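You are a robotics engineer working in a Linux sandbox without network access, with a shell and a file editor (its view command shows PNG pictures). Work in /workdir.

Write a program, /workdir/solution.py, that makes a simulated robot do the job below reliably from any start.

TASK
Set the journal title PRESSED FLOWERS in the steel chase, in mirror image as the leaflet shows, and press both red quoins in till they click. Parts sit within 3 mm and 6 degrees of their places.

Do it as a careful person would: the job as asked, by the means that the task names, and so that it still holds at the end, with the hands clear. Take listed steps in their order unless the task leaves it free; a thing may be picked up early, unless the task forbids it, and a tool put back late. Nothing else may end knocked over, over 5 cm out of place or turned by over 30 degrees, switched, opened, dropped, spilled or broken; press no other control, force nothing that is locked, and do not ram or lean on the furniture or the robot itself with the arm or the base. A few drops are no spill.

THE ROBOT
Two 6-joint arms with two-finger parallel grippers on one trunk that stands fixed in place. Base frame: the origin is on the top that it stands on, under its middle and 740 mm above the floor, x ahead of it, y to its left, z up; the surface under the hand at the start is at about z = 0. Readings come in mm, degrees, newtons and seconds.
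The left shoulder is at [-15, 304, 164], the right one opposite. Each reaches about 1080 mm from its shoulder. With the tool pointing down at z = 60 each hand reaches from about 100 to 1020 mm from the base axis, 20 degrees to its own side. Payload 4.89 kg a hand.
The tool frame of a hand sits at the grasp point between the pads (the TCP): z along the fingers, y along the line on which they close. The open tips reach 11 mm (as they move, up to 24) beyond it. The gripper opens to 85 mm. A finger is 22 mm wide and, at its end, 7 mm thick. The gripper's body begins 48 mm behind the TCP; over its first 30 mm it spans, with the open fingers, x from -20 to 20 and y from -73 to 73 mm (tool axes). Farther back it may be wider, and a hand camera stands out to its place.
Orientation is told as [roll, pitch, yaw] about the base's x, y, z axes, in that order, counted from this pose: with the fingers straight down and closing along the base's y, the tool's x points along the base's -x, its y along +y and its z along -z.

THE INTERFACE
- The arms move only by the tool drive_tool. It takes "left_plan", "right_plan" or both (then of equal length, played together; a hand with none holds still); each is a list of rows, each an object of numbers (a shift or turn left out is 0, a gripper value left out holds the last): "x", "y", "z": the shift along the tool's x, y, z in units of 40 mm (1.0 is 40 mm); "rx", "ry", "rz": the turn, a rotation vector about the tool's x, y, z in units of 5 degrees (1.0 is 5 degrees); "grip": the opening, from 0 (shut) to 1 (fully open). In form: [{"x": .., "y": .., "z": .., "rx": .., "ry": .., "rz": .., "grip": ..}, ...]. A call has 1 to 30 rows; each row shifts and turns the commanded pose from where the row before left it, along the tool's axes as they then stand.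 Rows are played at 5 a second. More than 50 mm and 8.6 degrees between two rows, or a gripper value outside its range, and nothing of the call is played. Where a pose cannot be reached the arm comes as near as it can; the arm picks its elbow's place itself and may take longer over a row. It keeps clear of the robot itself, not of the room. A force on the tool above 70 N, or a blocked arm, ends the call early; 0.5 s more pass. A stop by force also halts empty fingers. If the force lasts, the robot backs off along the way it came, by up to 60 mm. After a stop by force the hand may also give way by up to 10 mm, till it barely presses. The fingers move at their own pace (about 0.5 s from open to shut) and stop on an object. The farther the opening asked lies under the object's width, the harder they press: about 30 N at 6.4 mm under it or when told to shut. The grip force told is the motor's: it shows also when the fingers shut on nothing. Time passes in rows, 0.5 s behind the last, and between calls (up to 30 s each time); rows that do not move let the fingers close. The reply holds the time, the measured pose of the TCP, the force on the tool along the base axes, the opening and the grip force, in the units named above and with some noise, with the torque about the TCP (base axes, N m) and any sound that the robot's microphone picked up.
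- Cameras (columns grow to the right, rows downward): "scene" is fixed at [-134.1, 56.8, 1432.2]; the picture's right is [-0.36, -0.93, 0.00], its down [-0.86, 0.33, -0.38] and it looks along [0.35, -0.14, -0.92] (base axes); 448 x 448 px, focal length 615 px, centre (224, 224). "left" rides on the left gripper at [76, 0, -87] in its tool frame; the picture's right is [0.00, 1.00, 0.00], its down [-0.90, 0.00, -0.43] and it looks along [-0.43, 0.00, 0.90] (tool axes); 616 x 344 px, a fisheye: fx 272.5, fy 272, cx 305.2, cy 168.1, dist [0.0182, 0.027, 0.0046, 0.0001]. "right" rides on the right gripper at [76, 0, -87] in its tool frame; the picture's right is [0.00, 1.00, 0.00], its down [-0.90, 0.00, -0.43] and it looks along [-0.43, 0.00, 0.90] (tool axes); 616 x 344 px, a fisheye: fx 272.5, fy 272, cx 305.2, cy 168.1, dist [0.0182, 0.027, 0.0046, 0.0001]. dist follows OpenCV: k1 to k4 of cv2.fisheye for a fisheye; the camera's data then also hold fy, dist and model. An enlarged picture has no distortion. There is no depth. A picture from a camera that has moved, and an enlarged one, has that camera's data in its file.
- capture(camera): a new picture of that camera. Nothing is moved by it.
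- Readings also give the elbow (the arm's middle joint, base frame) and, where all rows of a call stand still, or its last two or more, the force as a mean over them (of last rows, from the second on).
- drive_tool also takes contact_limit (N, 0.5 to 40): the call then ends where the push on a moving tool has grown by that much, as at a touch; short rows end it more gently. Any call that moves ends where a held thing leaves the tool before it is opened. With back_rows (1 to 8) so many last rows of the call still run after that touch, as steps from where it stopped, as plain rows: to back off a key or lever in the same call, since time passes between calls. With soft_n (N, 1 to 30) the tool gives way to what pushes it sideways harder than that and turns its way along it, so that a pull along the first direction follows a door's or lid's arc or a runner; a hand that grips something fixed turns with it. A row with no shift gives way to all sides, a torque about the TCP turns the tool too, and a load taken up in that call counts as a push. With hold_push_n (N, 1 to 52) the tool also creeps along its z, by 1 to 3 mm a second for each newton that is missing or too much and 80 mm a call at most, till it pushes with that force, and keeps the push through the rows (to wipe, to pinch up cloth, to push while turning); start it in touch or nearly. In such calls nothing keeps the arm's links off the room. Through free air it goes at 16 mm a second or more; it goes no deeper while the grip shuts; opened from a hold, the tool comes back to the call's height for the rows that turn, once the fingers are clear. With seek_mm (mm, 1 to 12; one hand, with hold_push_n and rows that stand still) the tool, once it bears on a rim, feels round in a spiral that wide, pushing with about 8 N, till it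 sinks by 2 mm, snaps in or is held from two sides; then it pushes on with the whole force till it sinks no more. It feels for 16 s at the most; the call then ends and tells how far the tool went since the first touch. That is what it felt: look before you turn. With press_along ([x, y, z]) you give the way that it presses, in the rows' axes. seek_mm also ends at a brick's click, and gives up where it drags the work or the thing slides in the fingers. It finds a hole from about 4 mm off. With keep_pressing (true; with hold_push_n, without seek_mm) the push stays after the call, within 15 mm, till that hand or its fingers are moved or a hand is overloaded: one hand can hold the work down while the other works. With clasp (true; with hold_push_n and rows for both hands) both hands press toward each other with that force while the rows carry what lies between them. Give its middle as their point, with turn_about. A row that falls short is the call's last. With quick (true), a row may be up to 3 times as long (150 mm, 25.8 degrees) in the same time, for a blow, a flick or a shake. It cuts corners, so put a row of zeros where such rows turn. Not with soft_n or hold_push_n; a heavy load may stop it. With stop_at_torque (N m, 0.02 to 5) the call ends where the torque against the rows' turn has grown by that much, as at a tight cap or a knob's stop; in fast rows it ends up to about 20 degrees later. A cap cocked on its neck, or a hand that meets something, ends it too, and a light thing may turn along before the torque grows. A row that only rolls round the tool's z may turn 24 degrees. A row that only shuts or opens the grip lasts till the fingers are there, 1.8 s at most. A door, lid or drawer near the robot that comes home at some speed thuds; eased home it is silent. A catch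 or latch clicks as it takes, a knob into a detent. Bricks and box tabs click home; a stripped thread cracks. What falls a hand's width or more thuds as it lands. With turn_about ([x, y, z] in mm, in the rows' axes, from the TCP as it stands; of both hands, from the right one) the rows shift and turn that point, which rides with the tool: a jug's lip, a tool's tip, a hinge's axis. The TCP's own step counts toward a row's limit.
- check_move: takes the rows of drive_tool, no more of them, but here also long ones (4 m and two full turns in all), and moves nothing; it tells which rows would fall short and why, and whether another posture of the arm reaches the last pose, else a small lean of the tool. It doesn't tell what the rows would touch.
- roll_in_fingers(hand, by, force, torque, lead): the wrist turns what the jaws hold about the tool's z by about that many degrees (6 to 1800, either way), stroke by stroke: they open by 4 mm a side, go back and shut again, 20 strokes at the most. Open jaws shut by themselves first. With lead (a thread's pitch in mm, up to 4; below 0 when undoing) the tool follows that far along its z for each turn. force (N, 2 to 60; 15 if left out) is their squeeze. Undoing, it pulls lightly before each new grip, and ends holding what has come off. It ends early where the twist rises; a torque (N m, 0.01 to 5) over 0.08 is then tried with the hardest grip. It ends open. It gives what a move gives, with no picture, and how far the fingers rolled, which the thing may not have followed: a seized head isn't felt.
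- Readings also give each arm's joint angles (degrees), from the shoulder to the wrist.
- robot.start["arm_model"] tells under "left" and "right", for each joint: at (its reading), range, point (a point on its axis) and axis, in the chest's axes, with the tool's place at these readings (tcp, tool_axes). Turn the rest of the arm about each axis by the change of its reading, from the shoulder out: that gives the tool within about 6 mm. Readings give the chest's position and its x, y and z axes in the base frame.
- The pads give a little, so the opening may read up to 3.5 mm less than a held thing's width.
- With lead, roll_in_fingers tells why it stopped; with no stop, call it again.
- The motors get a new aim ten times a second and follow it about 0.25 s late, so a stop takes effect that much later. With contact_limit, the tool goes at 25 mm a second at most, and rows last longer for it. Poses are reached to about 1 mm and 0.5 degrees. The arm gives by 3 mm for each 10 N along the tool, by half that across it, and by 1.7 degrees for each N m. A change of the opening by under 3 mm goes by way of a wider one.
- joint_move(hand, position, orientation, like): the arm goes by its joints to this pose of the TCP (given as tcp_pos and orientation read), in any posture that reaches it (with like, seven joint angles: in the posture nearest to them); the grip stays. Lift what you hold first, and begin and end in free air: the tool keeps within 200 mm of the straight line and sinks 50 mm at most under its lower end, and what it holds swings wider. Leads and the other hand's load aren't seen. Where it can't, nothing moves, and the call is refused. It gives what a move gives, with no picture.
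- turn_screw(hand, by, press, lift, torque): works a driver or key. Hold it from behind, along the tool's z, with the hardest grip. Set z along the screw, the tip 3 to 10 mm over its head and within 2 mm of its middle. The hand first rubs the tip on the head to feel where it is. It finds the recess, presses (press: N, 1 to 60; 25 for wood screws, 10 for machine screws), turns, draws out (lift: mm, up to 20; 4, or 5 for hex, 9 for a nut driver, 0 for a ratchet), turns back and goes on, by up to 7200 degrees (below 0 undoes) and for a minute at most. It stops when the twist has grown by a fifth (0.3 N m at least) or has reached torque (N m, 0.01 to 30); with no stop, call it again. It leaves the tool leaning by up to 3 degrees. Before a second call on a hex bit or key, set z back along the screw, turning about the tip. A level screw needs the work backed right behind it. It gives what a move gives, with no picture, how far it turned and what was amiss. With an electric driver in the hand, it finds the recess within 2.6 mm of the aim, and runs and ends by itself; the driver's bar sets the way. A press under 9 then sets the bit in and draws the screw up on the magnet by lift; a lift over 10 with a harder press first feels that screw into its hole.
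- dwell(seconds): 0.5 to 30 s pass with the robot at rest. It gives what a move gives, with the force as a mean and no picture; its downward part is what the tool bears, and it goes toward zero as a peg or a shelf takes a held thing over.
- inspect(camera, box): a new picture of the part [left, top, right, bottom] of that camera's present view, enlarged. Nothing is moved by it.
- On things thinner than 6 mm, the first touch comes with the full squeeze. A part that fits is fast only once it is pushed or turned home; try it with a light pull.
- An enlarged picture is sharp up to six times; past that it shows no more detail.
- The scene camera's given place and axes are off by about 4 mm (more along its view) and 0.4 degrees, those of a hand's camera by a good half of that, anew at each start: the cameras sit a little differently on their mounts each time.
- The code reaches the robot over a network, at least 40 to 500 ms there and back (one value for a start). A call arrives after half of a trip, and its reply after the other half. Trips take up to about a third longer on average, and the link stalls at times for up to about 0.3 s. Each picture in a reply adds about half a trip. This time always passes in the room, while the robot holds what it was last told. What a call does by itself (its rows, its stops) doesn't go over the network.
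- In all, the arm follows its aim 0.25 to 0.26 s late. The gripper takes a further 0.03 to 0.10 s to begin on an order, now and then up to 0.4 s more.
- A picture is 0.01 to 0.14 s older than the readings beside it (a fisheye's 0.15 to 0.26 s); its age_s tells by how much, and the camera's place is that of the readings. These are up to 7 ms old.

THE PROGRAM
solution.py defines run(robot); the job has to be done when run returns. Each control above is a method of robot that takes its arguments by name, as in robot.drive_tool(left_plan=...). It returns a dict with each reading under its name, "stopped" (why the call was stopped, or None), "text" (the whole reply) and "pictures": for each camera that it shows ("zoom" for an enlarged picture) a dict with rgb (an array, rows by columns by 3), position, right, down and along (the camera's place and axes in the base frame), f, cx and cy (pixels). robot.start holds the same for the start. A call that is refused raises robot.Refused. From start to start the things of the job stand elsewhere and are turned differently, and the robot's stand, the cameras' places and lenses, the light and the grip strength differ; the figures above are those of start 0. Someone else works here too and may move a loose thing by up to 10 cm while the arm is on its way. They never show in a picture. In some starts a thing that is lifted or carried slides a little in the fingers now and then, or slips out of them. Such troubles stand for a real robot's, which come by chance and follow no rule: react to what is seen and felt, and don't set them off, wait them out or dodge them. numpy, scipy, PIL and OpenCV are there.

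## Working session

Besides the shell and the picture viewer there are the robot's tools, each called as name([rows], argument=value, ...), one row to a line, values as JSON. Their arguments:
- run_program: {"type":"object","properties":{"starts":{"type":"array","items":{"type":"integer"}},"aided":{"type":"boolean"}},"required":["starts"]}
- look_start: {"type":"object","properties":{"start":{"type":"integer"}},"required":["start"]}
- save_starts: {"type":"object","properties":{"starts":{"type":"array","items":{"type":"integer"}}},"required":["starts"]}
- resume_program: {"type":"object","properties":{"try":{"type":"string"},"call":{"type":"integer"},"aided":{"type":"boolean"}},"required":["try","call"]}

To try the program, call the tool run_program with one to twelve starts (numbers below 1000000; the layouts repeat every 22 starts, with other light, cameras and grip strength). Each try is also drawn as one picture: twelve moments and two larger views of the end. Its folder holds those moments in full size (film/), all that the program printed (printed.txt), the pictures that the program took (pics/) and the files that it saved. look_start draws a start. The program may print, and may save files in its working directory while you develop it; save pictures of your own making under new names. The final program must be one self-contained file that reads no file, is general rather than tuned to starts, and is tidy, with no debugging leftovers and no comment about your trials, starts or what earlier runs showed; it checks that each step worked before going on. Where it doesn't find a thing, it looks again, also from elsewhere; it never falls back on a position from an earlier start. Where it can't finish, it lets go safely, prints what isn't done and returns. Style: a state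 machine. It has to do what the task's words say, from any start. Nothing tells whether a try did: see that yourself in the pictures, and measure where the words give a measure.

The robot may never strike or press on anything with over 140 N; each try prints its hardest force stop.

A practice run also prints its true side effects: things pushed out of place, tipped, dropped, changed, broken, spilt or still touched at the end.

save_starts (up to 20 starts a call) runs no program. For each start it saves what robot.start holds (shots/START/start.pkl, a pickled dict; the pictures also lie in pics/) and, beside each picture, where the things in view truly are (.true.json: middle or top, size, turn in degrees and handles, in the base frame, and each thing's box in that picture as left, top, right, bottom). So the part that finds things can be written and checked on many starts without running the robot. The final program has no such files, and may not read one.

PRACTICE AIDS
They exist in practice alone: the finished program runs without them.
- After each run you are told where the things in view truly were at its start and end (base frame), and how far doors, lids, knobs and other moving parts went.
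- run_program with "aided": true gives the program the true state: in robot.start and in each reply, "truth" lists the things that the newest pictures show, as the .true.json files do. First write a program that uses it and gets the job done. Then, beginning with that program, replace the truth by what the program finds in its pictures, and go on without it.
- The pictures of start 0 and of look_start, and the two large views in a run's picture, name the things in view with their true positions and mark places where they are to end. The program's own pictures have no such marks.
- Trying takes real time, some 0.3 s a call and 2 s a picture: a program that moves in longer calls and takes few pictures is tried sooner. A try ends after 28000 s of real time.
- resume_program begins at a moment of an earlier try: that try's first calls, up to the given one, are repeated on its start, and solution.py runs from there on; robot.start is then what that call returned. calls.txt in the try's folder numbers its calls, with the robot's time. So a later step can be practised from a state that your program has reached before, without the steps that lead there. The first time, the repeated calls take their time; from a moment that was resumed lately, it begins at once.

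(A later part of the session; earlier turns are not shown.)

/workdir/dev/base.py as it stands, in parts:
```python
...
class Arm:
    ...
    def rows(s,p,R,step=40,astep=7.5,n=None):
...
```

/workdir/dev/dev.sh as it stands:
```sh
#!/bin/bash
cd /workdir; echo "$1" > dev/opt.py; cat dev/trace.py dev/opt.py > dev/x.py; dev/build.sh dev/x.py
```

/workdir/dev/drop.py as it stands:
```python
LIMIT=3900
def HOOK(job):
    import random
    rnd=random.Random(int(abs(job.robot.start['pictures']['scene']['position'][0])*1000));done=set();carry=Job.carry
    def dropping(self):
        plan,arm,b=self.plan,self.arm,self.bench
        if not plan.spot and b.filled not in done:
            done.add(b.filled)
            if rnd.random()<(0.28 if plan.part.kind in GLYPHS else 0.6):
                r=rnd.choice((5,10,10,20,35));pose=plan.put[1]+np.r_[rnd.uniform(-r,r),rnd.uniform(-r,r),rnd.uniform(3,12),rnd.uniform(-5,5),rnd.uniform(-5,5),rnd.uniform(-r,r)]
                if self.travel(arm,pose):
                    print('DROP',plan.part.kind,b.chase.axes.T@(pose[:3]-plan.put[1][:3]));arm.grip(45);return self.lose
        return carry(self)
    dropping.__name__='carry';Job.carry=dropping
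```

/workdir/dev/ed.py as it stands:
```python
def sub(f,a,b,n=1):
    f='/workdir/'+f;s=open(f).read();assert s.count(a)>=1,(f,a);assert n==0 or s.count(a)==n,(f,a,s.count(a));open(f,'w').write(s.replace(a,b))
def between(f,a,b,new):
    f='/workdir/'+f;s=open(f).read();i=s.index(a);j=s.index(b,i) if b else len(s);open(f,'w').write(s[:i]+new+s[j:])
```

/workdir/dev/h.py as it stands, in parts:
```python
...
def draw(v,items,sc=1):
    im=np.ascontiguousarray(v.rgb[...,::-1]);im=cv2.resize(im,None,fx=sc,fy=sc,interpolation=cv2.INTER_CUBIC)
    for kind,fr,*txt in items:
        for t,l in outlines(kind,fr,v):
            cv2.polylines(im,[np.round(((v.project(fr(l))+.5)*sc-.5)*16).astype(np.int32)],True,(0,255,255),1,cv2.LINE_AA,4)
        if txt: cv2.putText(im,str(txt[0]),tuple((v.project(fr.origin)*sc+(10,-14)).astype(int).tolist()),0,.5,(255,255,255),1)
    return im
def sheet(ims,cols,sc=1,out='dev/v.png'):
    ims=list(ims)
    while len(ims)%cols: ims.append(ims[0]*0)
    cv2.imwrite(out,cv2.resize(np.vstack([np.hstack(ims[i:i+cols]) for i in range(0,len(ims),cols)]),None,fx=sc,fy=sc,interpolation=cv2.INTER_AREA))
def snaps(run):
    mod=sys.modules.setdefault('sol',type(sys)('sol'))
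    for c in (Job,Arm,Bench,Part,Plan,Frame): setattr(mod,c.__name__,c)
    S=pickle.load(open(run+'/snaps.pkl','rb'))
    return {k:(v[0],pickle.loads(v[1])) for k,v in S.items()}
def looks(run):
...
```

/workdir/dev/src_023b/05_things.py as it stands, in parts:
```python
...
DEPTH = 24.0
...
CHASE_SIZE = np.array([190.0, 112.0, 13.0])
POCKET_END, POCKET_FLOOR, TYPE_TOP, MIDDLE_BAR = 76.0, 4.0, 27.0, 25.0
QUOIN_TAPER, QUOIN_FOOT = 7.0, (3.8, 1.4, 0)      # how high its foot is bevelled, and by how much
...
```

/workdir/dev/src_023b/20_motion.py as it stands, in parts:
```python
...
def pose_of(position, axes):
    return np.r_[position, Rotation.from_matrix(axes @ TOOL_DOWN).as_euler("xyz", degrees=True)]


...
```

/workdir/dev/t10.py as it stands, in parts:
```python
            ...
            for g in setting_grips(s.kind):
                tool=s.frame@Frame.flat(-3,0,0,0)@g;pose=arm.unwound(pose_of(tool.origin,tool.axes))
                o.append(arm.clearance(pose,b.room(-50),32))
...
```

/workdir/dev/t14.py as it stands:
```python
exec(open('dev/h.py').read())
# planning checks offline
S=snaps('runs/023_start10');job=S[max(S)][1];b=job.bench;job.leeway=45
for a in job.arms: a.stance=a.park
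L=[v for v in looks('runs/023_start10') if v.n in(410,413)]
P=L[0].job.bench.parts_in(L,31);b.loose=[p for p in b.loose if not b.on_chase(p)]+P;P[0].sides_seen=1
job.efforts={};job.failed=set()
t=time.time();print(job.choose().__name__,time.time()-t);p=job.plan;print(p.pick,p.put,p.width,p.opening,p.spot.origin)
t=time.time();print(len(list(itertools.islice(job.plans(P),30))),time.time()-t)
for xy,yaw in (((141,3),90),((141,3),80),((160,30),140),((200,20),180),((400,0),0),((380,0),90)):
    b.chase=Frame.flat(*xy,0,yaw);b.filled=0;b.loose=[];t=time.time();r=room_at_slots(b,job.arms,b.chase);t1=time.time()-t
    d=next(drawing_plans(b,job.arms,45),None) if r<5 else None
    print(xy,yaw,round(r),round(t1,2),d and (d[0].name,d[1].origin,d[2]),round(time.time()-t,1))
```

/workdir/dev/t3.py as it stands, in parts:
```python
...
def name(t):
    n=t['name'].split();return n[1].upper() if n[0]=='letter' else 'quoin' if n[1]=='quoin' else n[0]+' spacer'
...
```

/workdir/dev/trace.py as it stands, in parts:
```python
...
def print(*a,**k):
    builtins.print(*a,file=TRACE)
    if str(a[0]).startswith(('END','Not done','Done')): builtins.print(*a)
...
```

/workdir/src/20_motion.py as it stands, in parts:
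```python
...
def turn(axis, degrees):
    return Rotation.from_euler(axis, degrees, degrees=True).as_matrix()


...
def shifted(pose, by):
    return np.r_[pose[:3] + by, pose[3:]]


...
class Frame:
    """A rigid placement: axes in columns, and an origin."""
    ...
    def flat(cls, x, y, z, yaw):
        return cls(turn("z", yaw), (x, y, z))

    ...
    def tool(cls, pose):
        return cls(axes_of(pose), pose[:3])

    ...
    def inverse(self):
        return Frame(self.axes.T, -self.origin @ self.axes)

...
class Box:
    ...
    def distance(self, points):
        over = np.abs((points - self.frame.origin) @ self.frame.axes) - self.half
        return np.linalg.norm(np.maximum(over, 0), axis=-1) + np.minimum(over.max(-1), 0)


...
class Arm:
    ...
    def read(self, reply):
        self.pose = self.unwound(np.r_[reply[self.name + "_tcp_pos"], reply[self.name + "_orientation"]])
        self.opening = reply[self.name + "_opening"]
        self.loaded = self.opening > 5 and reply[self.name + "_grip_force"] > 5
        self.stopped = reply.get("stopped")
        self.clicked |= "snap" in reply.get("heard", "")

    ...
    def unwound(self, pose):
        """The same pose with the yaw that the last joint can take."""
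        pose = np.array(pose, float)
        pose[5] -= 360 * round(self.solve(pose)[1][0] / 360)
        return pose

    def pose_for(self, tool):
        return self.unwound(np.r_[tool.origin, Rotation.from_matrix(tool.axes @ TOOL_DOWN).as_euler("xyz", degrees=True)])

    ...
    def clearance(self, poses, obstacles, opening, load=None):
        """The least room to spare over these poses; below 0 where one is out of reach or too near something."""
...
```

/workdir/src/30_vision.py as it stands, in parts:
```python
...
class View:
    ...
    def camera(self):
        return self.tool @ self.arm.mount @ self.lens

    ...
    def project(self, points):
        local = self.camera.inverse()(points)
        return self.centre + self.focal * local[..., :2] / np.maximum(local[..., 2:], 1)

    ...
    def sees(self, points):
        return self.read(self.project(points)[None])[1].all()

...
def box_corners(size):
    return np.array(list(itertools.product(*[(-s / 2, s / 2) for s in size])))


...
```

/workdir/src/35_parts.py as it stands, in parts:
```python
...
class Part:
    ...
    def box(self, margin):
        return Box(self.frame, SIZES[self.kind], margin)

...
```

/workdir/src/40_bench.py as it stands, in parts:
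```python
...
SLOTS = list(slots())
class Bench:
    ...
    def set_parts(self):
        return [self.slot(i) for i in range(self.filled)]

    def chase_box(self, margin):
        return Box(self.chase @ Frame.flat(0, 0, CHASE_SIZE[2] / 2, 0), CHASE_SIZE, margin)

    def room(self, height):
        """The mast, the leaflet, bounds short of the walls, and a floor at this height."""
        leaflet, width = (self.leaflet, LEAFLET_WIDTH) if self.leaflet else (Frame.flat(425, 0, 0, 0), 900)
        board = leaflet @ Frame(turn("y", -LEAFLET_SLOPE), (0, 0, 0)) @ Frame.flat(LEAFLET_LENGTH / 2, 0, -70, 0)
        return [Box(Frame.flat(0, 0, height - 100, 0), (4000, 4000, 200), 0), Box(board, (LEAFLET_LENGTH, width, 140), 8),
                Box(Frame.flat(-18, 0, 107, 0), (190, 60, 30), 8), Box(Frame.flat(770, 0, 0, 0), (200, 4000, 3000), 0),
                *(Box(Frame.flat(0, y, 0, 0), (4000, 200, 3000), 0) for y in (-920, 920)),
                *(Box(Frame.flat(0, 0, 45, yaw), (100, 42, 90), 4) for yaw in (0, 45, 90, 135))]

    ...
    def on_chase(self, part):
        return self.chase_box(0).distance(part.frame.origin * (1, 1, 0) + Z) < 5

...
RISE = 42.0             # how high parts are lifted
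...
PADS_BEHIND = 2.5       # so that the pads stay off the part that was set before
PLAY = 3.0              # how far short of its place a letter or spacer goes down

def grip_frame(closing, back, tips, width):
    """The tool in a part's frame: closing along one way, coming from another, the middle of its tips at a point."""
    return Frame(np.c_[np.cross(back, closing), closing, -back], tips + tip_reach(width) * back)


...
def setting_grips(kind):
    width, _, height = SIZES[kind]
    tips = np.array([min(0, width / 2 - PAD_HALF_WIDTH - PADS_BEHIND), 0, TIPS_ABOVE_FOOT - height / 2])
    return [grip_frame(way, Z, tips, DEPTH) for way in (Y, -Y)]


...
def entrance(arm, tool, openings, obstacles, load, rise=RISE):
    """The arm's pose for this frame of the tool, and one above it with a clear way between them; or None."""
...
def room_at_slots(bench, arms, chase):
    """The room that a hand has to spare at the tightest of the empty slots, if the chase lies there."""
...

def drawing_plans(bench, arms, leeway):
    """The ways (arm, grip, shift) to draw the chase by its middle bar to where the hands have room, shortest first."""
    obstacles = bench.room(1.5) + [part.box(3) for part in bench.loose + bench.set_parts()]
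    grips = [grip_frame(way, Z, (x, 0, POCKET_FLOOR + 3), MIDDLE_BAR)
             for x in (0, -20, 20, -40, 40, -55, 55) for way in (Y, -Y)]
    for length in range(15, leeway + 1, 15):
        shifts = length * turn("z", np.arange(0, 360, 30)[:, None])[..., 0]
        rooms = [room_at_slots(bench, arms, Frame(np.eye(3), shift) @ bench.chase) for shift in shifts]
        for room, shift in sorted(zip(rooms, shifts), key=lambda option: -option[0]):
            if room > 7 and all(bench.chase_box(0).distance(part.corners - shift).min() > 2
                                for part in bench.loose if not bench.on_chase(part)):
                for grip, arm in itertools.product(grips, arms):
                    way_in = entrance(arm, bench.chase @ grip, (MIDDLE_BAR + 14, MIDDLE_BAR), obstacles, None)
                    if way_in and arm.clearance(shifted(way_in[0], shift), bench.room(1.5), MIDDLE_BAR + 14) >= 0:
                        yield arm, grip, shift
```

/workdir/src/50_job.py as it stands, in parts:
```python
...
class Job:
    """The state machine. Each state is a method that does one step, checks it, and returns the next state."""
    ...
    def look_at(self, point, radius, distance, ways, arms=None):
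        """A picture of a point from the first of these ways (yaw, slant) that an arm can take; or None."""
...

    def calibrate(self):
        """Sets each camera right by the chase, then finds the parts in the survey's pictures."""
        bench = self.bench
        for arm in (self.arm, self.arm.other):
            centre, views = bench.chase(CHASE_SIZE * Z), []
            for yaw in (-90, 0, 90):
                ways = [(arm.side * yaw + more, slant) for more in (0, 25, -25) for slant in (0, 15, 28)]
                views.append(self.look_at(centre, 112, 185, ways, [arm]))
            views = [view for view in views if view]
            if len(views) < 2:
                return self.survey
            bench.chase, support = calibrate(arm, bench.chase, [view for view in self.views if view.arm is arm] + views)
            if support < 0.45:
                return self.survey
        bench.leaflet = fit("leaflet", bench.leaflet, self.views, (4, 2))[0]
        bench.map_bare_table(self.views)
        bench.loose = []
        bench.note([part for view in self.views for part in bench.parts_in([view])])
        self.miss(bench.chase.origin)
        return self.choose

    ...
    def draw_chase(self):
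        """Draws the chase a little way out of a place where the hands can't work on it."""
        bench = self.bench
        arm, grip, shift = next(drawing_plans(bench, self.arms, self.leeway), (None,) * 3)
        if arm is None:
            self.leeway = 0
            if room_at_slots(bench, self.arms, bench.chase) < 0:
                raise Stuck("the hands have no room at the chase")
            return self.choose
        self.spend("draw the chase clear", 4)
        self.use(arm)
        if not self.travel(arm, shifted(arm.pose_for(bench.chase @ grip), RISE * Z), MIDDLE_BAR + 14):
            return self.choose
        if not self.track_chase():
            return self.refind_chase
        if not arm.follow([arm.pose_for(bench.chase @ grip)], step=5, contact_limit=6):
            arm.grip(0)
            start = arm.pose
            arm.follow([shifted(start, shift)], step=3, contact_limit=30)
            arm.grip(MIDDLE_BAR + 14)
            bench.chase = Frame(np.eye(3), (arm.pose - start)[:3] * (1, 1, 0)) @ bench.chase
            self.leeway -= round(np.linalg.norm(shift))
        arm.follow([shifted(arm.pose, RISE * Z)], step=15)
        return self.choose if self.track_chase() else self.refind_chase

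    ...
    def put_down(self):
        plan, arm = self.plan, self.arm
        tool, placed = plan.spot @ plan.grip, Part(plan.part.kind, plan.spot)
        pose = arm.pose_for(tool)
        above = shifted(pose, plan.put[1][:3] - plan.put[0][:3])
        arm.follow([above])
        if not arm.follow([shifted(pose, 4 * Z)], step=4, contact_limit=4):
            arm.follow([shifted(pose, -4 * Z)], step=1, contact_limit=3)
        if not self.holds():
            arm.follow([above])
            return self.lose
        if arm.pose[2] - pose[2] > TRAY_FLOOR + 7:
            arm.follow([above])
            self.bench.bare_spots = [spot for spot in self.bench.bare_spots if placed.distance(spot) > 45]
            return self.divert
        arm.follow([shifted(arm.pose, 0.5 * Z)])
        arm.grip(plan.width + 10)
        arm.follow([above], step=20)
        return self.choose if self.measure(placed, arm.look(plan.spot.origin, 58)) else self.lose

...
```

View /workdir/runs/023_start6/film.png

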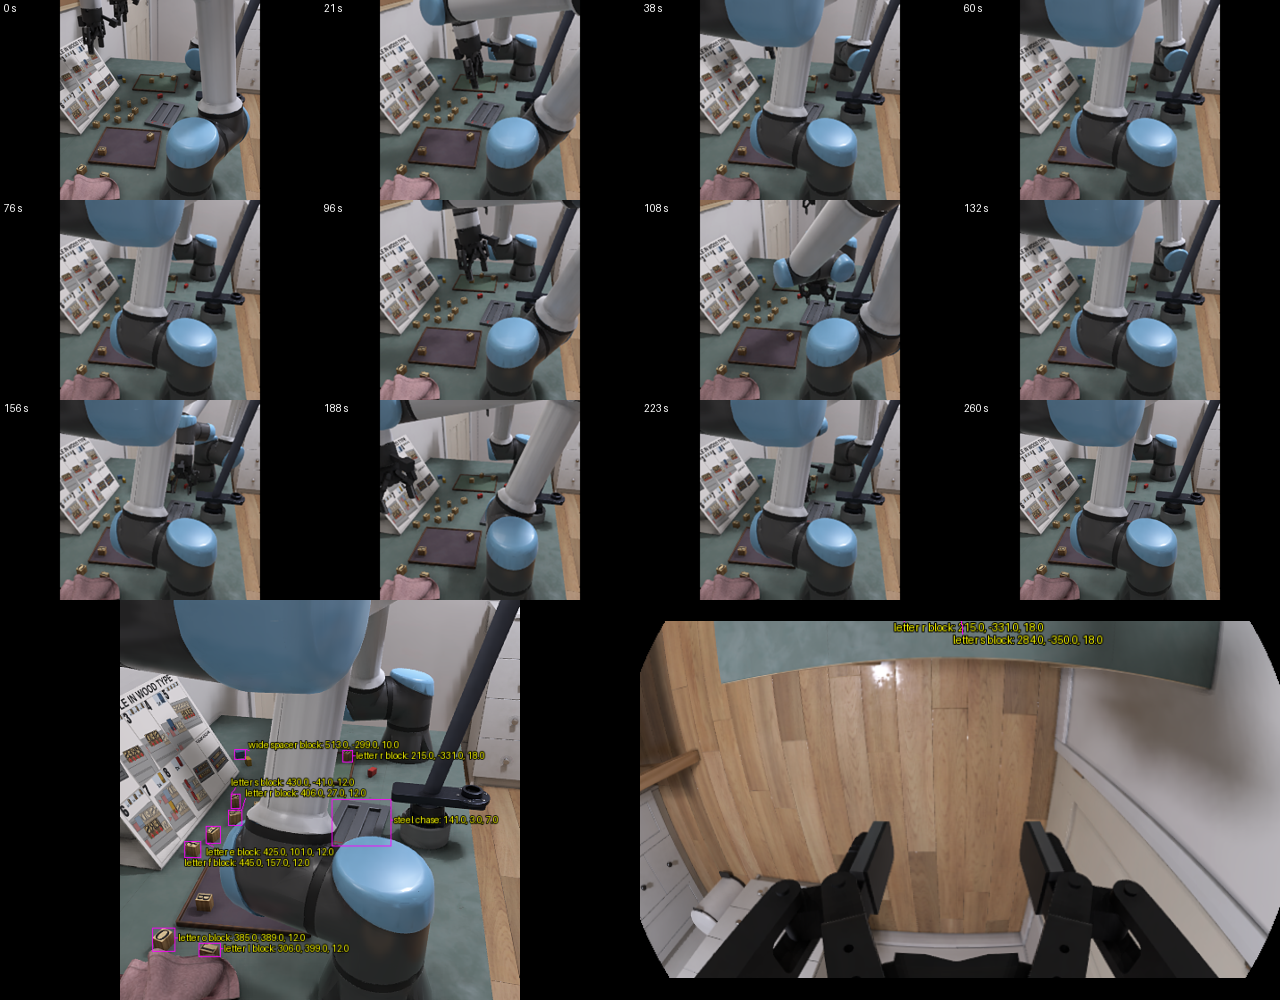

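```bash
cd /workdir && cat > /tmp/e4.py <<'EOF'
exec(open('/workdir/dev/ed.py').read())
J='src/50_job.py';B='src/40_bench.py';T='src/05_things.py'
between(B,'def drawing_plans(',None,'''def drawing_plans(bench, arms, leeway):
    """The ways (arm, grip, shift) to draw the chase by a bar to where the hands have room, the shortest first."""
    obstacles = bench.room(1.5) + [part.box(3) for part in bench.loose + bench.set_parts()]
    grips = [grip_frame(way, Z, (x, y, POCKET_FLOOR + 3), DEPTH)
             for x in (0, -20, 20, -40, 40, -55, 55) for y in BARS for way in (Y, -Y)]
    shifts = [length * turn("z", yaw) @ X for length in range(15, leeway + 1, 15) for yaw in range(0, 360, 30)]
    rooms = [room_at_slots(bench, arms, Frame(np.eye(3), shift) @ bench.chase) for shift in shifts]
    options = sorted(zip(rooms, shifts), key=lambda option: (-min(option[0], 7), np.linalg.norm(option[1]) - option[0] / 9))
    for room, shift in options:
        if room > 0 and all(bench.chase_box(0).distance(part.corners - shift).min() > 2
                            for part in bench.loose if not bench.on_chase(part)):
            for grip, arm in itertools.product(grips, arms):
                way_in = entrance(arm, bench.chase @ grip, (BAR_OPENING,), obstacles, None)
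                if way_in and arm.clearance(shifted(way_in[0], shift), bench.room(1.5), BAR_OPENING) >= 0:
                    yield arm, grip, shift
''')
sub(B,'''PLAY = 3.0  ''','''BAR_OPENING = 38.0      # to go over a bar of the chase
PLAY = 3.0  ''')
sub(J,"MIDDLE_BAR + 14","BAR_OPENING",0)
sub(T,"POCKET_END, POCKET_FLOOR, TYPE_TOP, MIDDLE_BAR = 76.0, 4.0, 27.0, 25.0","BARS = (0.0, 46.7, -46.7)                         # the middles of the chase's long bars\nPOCKET_END, POCKET_FLOOR, TYPE_TOP = 76.0, 4.0, 27.0")
sub('dev/t10.py',"arm.unwound(pose_of(tool.origin,tool.axes))","arm.pose_for(tool)")
sub('dev/t14.py',"((141,3),90),((141,3),80)","((141,3),-94.6),((194,19),-99)")
EOF
python3 /tmp/e4.py; python3 dev/t14.py | tail -6;  python3 dev/t10.py
```

```text
(141, 3) -94.6 -10 0.64 None 18.7
(194, 19) -99 1 0.36 ('left', array([ 0.  ,  0.  , 31.01]), array([15.,  0.,  0.])) 14.2
(160, 30) 140 -21 0.32 None 12.2
(200, 20) 180 -8 0.34 ('left', array([ 0.  ,  0.  , 31.01]), array([30.,  0.,  0.])) 14.3
(400, 0) 0 -34 0.33 ('left', array([ 0.  ,  0.  , 31.01]), array([-45.,   0.,   0.])) 13.7
(380, 0) 90 2 0.37 ('left', array([ 0.  ,  0.  , 31.01]), array([-15.,   0.,   0.])) 13.3
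0 [295.0, -50.0, 7.0] 80.0 worst 0 50
1 [266.0, -41.0, 7.0] -7.0 worst 14 38
2 [337.0, -5.0, 7.0] 91.0 worst 0 50
3 [300.0, 10.0, 7.0] -90.0 worst 0 50
4 [300.0, -90.0, 7.0] -90.0 worst 0 50
5 [195.0, -128.0, 7.0] 101.0 worst 16 8
6 [194.0, 19.0, 7.0] -99.0 worst 8 1
7 [300.0, 10.0, 7.0] -90.0 worst 0 50
8 [317.0, -87.0, 7.0] -87.0 worst 0 50
9 [327.0, -88.0, 7.0] -179.0 worst 16 48
10 [259.0, 46.0, 7.0] -91.0 worst 0 50
11 [300.0, 10.0, 7.0] -90.0 worst 0 50
12 [268.0, 55.0, 7.0] -4.0 worst 17 39
13 [301.0, -88.0, 7.0] 96.0 worst 0 50
14 [264.0, 63.0, 7.0] -89.0 worst 0 50
15 [329.0, 77.0, 7.0] -78.0 worst 0 50
16 [199.0, 13.0, 7.0] 126.0 worst 0 -8
17 [333.0, -90.0, 7.0] 88.0 worst 0 50
18 [289.0, -8.0, 7.0] -91.0 worst 0 50
19 [300.0, 10.0, 7.0] -90.0 worst 0 50
20 [315.0, -3.0, 7.0] 82.0 worst 0 50
21 [232.0, 56.0, 7.0] 23.0 worst 16 4
```

```bash
cd /workdir && cat > dev/t15.py <<'EOF'
exec(open('dev/h.py').read())
S=snaps('runs/023_start10');job=S[max(S)][1];b=job.bench;job.leeway=45
for a in job.arms: a.stance=a.park
b.filled=0;b.loose=[]
POLE=MAST_POLE
for xy,yaw in (((186,3),-94.6),((194,19),-99),((199,13),126),((232,56),23),((195,-128),101)):
    b.chase=Frame.flat(*xy,0,yaw);print(xy,yaw);rows=[]
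    for i,(kind,frame) in enumerate(SLOTS):
        o=[]
        for arm in job.arms:
            for g in setting_grips(kind):
                pose=arm.pose_for(b.chase@frame@g);ps=[pose,shifted(pose,RISE*Z)]
                MAST_POLE=POLE;full=arm.clearance(ps,b.room(-50),32);pole=arm.clearance(ps,[],32)
                MAST_POLE=(POLE[0]-(900,0,0),POLE[1]-(900,0,0),1);own=arm.clearance(ps,[],32);bar=arm.clearance(ps,b.room(-50)[2:3],32)
                o.append((round(full),arm.name[0],round(pose[5]),'pole',round(pole),'own',round(own),'bar',round(bar)))
        rows.append((max(o),i,o))
    for r in sorted(rows)[:2]: print('   ',r[1],r[2])
EOF
python3 dev/t15.py
```

```text
(186, 3) -94.6
    10 [(-1, 'l', -95, 'pole', 34, 'own', 50, 'bar', -1), (-1, 'l', 85, 'pole', 18, 'own', 18, 'bar', -1), (-1, 'r', -95, 'pole', 13, 'own', 13, 'bar', -1), (-1, 'r', 85, 'pole', 34, 'own', 50, 'bar', -1)]
    9 [(-1, 'l', -95, 'pole', 36, 'own', 50, 'bar', -1), (-1, 'l', 85, 'pole', 17, 'own', 17, 'bar', -1), (-1, 'r', -95, 'pole', 14, 'own', 14, 'bar', -1), (-1, 'r', 85, 'pole', 36, 'own', 50, 'bar', -1)]
(194, 19) -99
    8 [(1, 'l', -99, 'pole', 38, 'own', 50, 'bar', 1), (1, 'l', 81, 'pole', 22, 'own', 22, 'bar', 1), (1, 'r', -99, 'pole', 9, 'own', 9, 'bar', 1), (1, 'r', 81, 'pole', 38, 'own', 50, 'bar', 1)]
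    9 [(2, 'l', -99, 'pole', 38, 'own', 50, 'bar', 2), (2, 'l', 81, 'pole', 23, 'own', 23, 'bar', 2), (2, 'r', -99, 'pole', 9, 'own', 9, 'bar', 2), (2, 'r', 81, 'pole', 38, 'own', 50, 'bar', 2)]
(199, 13) 126
    0 [(-13, 'l', -234, 'pole', -13, 'own', -13, 'bar', -13), (-10, 'l', -54, 'pole', 25, 'own', 50, 'bar', -10), (-10, 'r', 126, 'pole', 25, 'own', 50, 'bar', -10), (-10, 'r', -54, 'pole', 25, 'own', 46, 'bar', -10)]
    1 [(-13, 'l', -234, 'pole', -13, 'own', -13, 'bar', -13), (0, 'l', -54, 'pole', 33, 'own', 50, 'bar', 0), (0, 'r', 126, 'pole', 33, 'own', 50, 'bar', 0), (0, 'r', -54, 'pole', 33, 'own', 48, 'bar', 0)]
(232, 56) 23
    16 [(-14, 'l', 23, 'pole', 8, 'own', 50, 'bar', -14), (7, 'l', -157, 'pole', 46, 'own', 50, 'bar', 7), (-14, 'r', 23, 'pole', 8, 'own', 50, 'bar', -14), (7, 'r', 203, 'pole', 24, 'own', 24, 'bar', 7)]
    17 [(-6, 'l', 23, 'pole', 29, 'own', 50, 'bar', -6), (24, 'l', -157, 'pole', 50, 'own', 50, 'bar', 24), (-6, 'r', 23, 'pole', 29, 'own', 50, 'bar', -6), (18, 'r', 203, 'pole', 18, 'own', 18, 'bar', 18)]
(195, -128) 101
    16 [(-4, 'l', 101, 'pole', -4, 'own', -4, 'bar', -4), (-20, 'l', -79, 'pole', -20, 'own', -20, 'bar', -20), (10, 'r', 101, 'pole', 10, 'own', 10, 'bar', 10), (10, 'r', -79, 'pole', 10, 'own', 10, 'bar', 10)]
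    7 [(-3, 'l', 101, 'pole', -3, 'own', -3, 'bar', -3), (-3, 'l', -79, 'pole', -3, 'own', -3, 'bar', -3), (22, 'r', 101, 'pole', 22, 'own', 22, 'bar', 22), (22, 'r', -79, 'pole', 22, 'own', 22, 'bar', 22)]
```

```bash
cd /workdir && cat > dev/t16.py <<'EOF'
exec(open('dev/h.py').read())
ims=[]
box=Frame.flat(-18,0,107,0)(box_corners((190,60,30)))
for r in (5,10,14,1):
    L=looks(f'runs/023_start{r}');c=[]
    for v in L:
        p=v.project(np.array([65,0,107.]))
        if v.camera.inverse()(np.array([65,0,107.]))[2]>30 and (np.abs(p-308)<270).all() and v.sees(np.array([[65,0,107.]])): c.append(v)
    print(r,len(c),[v.state for v in c])
    for v in c[:2]:
        im=draw(v,[])
        for i,j in itertools.combinations(range(8),2):
            if (np.abs(box[i]-box[j])>1).sum()==1:
                P=np.linspace(box[i],box[j],30);P=P[v.camera.inverse()(P)[:,2]>20]
                cv2.polylines(im,[v.project(P).astype(np.int32)],False,(0,255,255),1)
        ims.append(cv2.resize(im,(616,616)))
sheet(ims[:6],3,0.6)
EOF
python3 dev/t16.py
```

```text
5 0 []
10 0 []
14 0 []
1 0 []Traceback (most recent call last):
  File "/workdir/dev/t16.py", line 17, in <module>
    sheet(ims[:6],3,0.6)
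    ~~~~~^^^^^^^^^^^^^^^
  File "<string>", line 27, in sheet
    return _nx.concatenate(arrs, 0, dtype=dtype, casting=casting)
           ~~~~~~~~~~~~~~~^^^^^^^^^^^^^^^^^^^^^^^^^^^^^^^^^^^^^^^
ValueError: need at least one array to concatenate
```

View /workdir/dev/v.png

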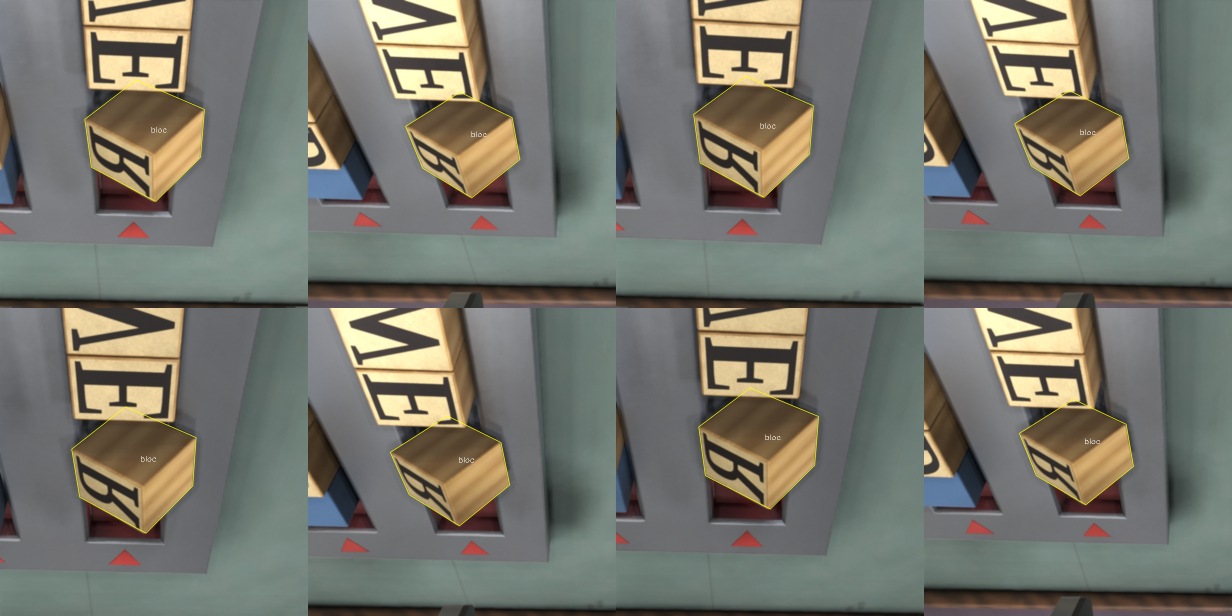

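```bash
cd /workdir && sed -i 's/Box(Frame.flat(-18, 0, 107, 0), (190, 60, 30), 8)/Box(Frame.flat(-18, 0, 107, 0), (190, 60, 30), 5)/' src/40_bench.py && python3 dev/t14.py | tail -6 && cat >> dev/drop.py <<'EOF'
    cal=Job.calibrate
    def calibrate(self):
        r=cal(self)
        if r==self.choose:
            STATE[0]='bar'
            for yaw in (180,130,230): self.look_at(np.array([50,0,107.]),90,260,[(yaw,s) for s in (25,35,45,55)],[self.arm])
        return r
    def wrapped(self): return calibrate(self)
    wrapped.__name__='calibrate';Job.calibrate=wrapped
EOF
sed -i 's/def calibrate(self):/def calib(self):/; s/return calibrate(self)/return calib(self)/' dev/drop.py; dev/dev.sh "$(cat dev/drop.py)"
```

```text
(141, 3) -94.6 -10 0.37 ('left', array([ 0.  , 46.7 , 31.01]), array([45.,  0.,  0.])) 16.8
(194, 19) -99 4 0.5 ('left', array([ 0.  ,  0.  , 31.01]), array([15.,  0.,  0.])) 18.4
(160, 30) 140 -18 0.37 ('right', array([ 0.  ,  0.  , 31.01]), array([45.,  0.,  0.])) 14.7
(200, 20) 180 -5 0.38 ('left', array([ 0.  ,  0.  , 31.01]), array([15.,  0.,  0.])) 19.6
(400, 0) 0 -34 0.55 ('left', array([ 0.  ,  0.  , 31.01]), array([-45.,   0.,   0.])) 18.7
(380, 0) 90 2 0.37 ('left', array([ 0.  ,  0.  , 31.01]), array([-15.,   0.,   0.])) 15.0
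```

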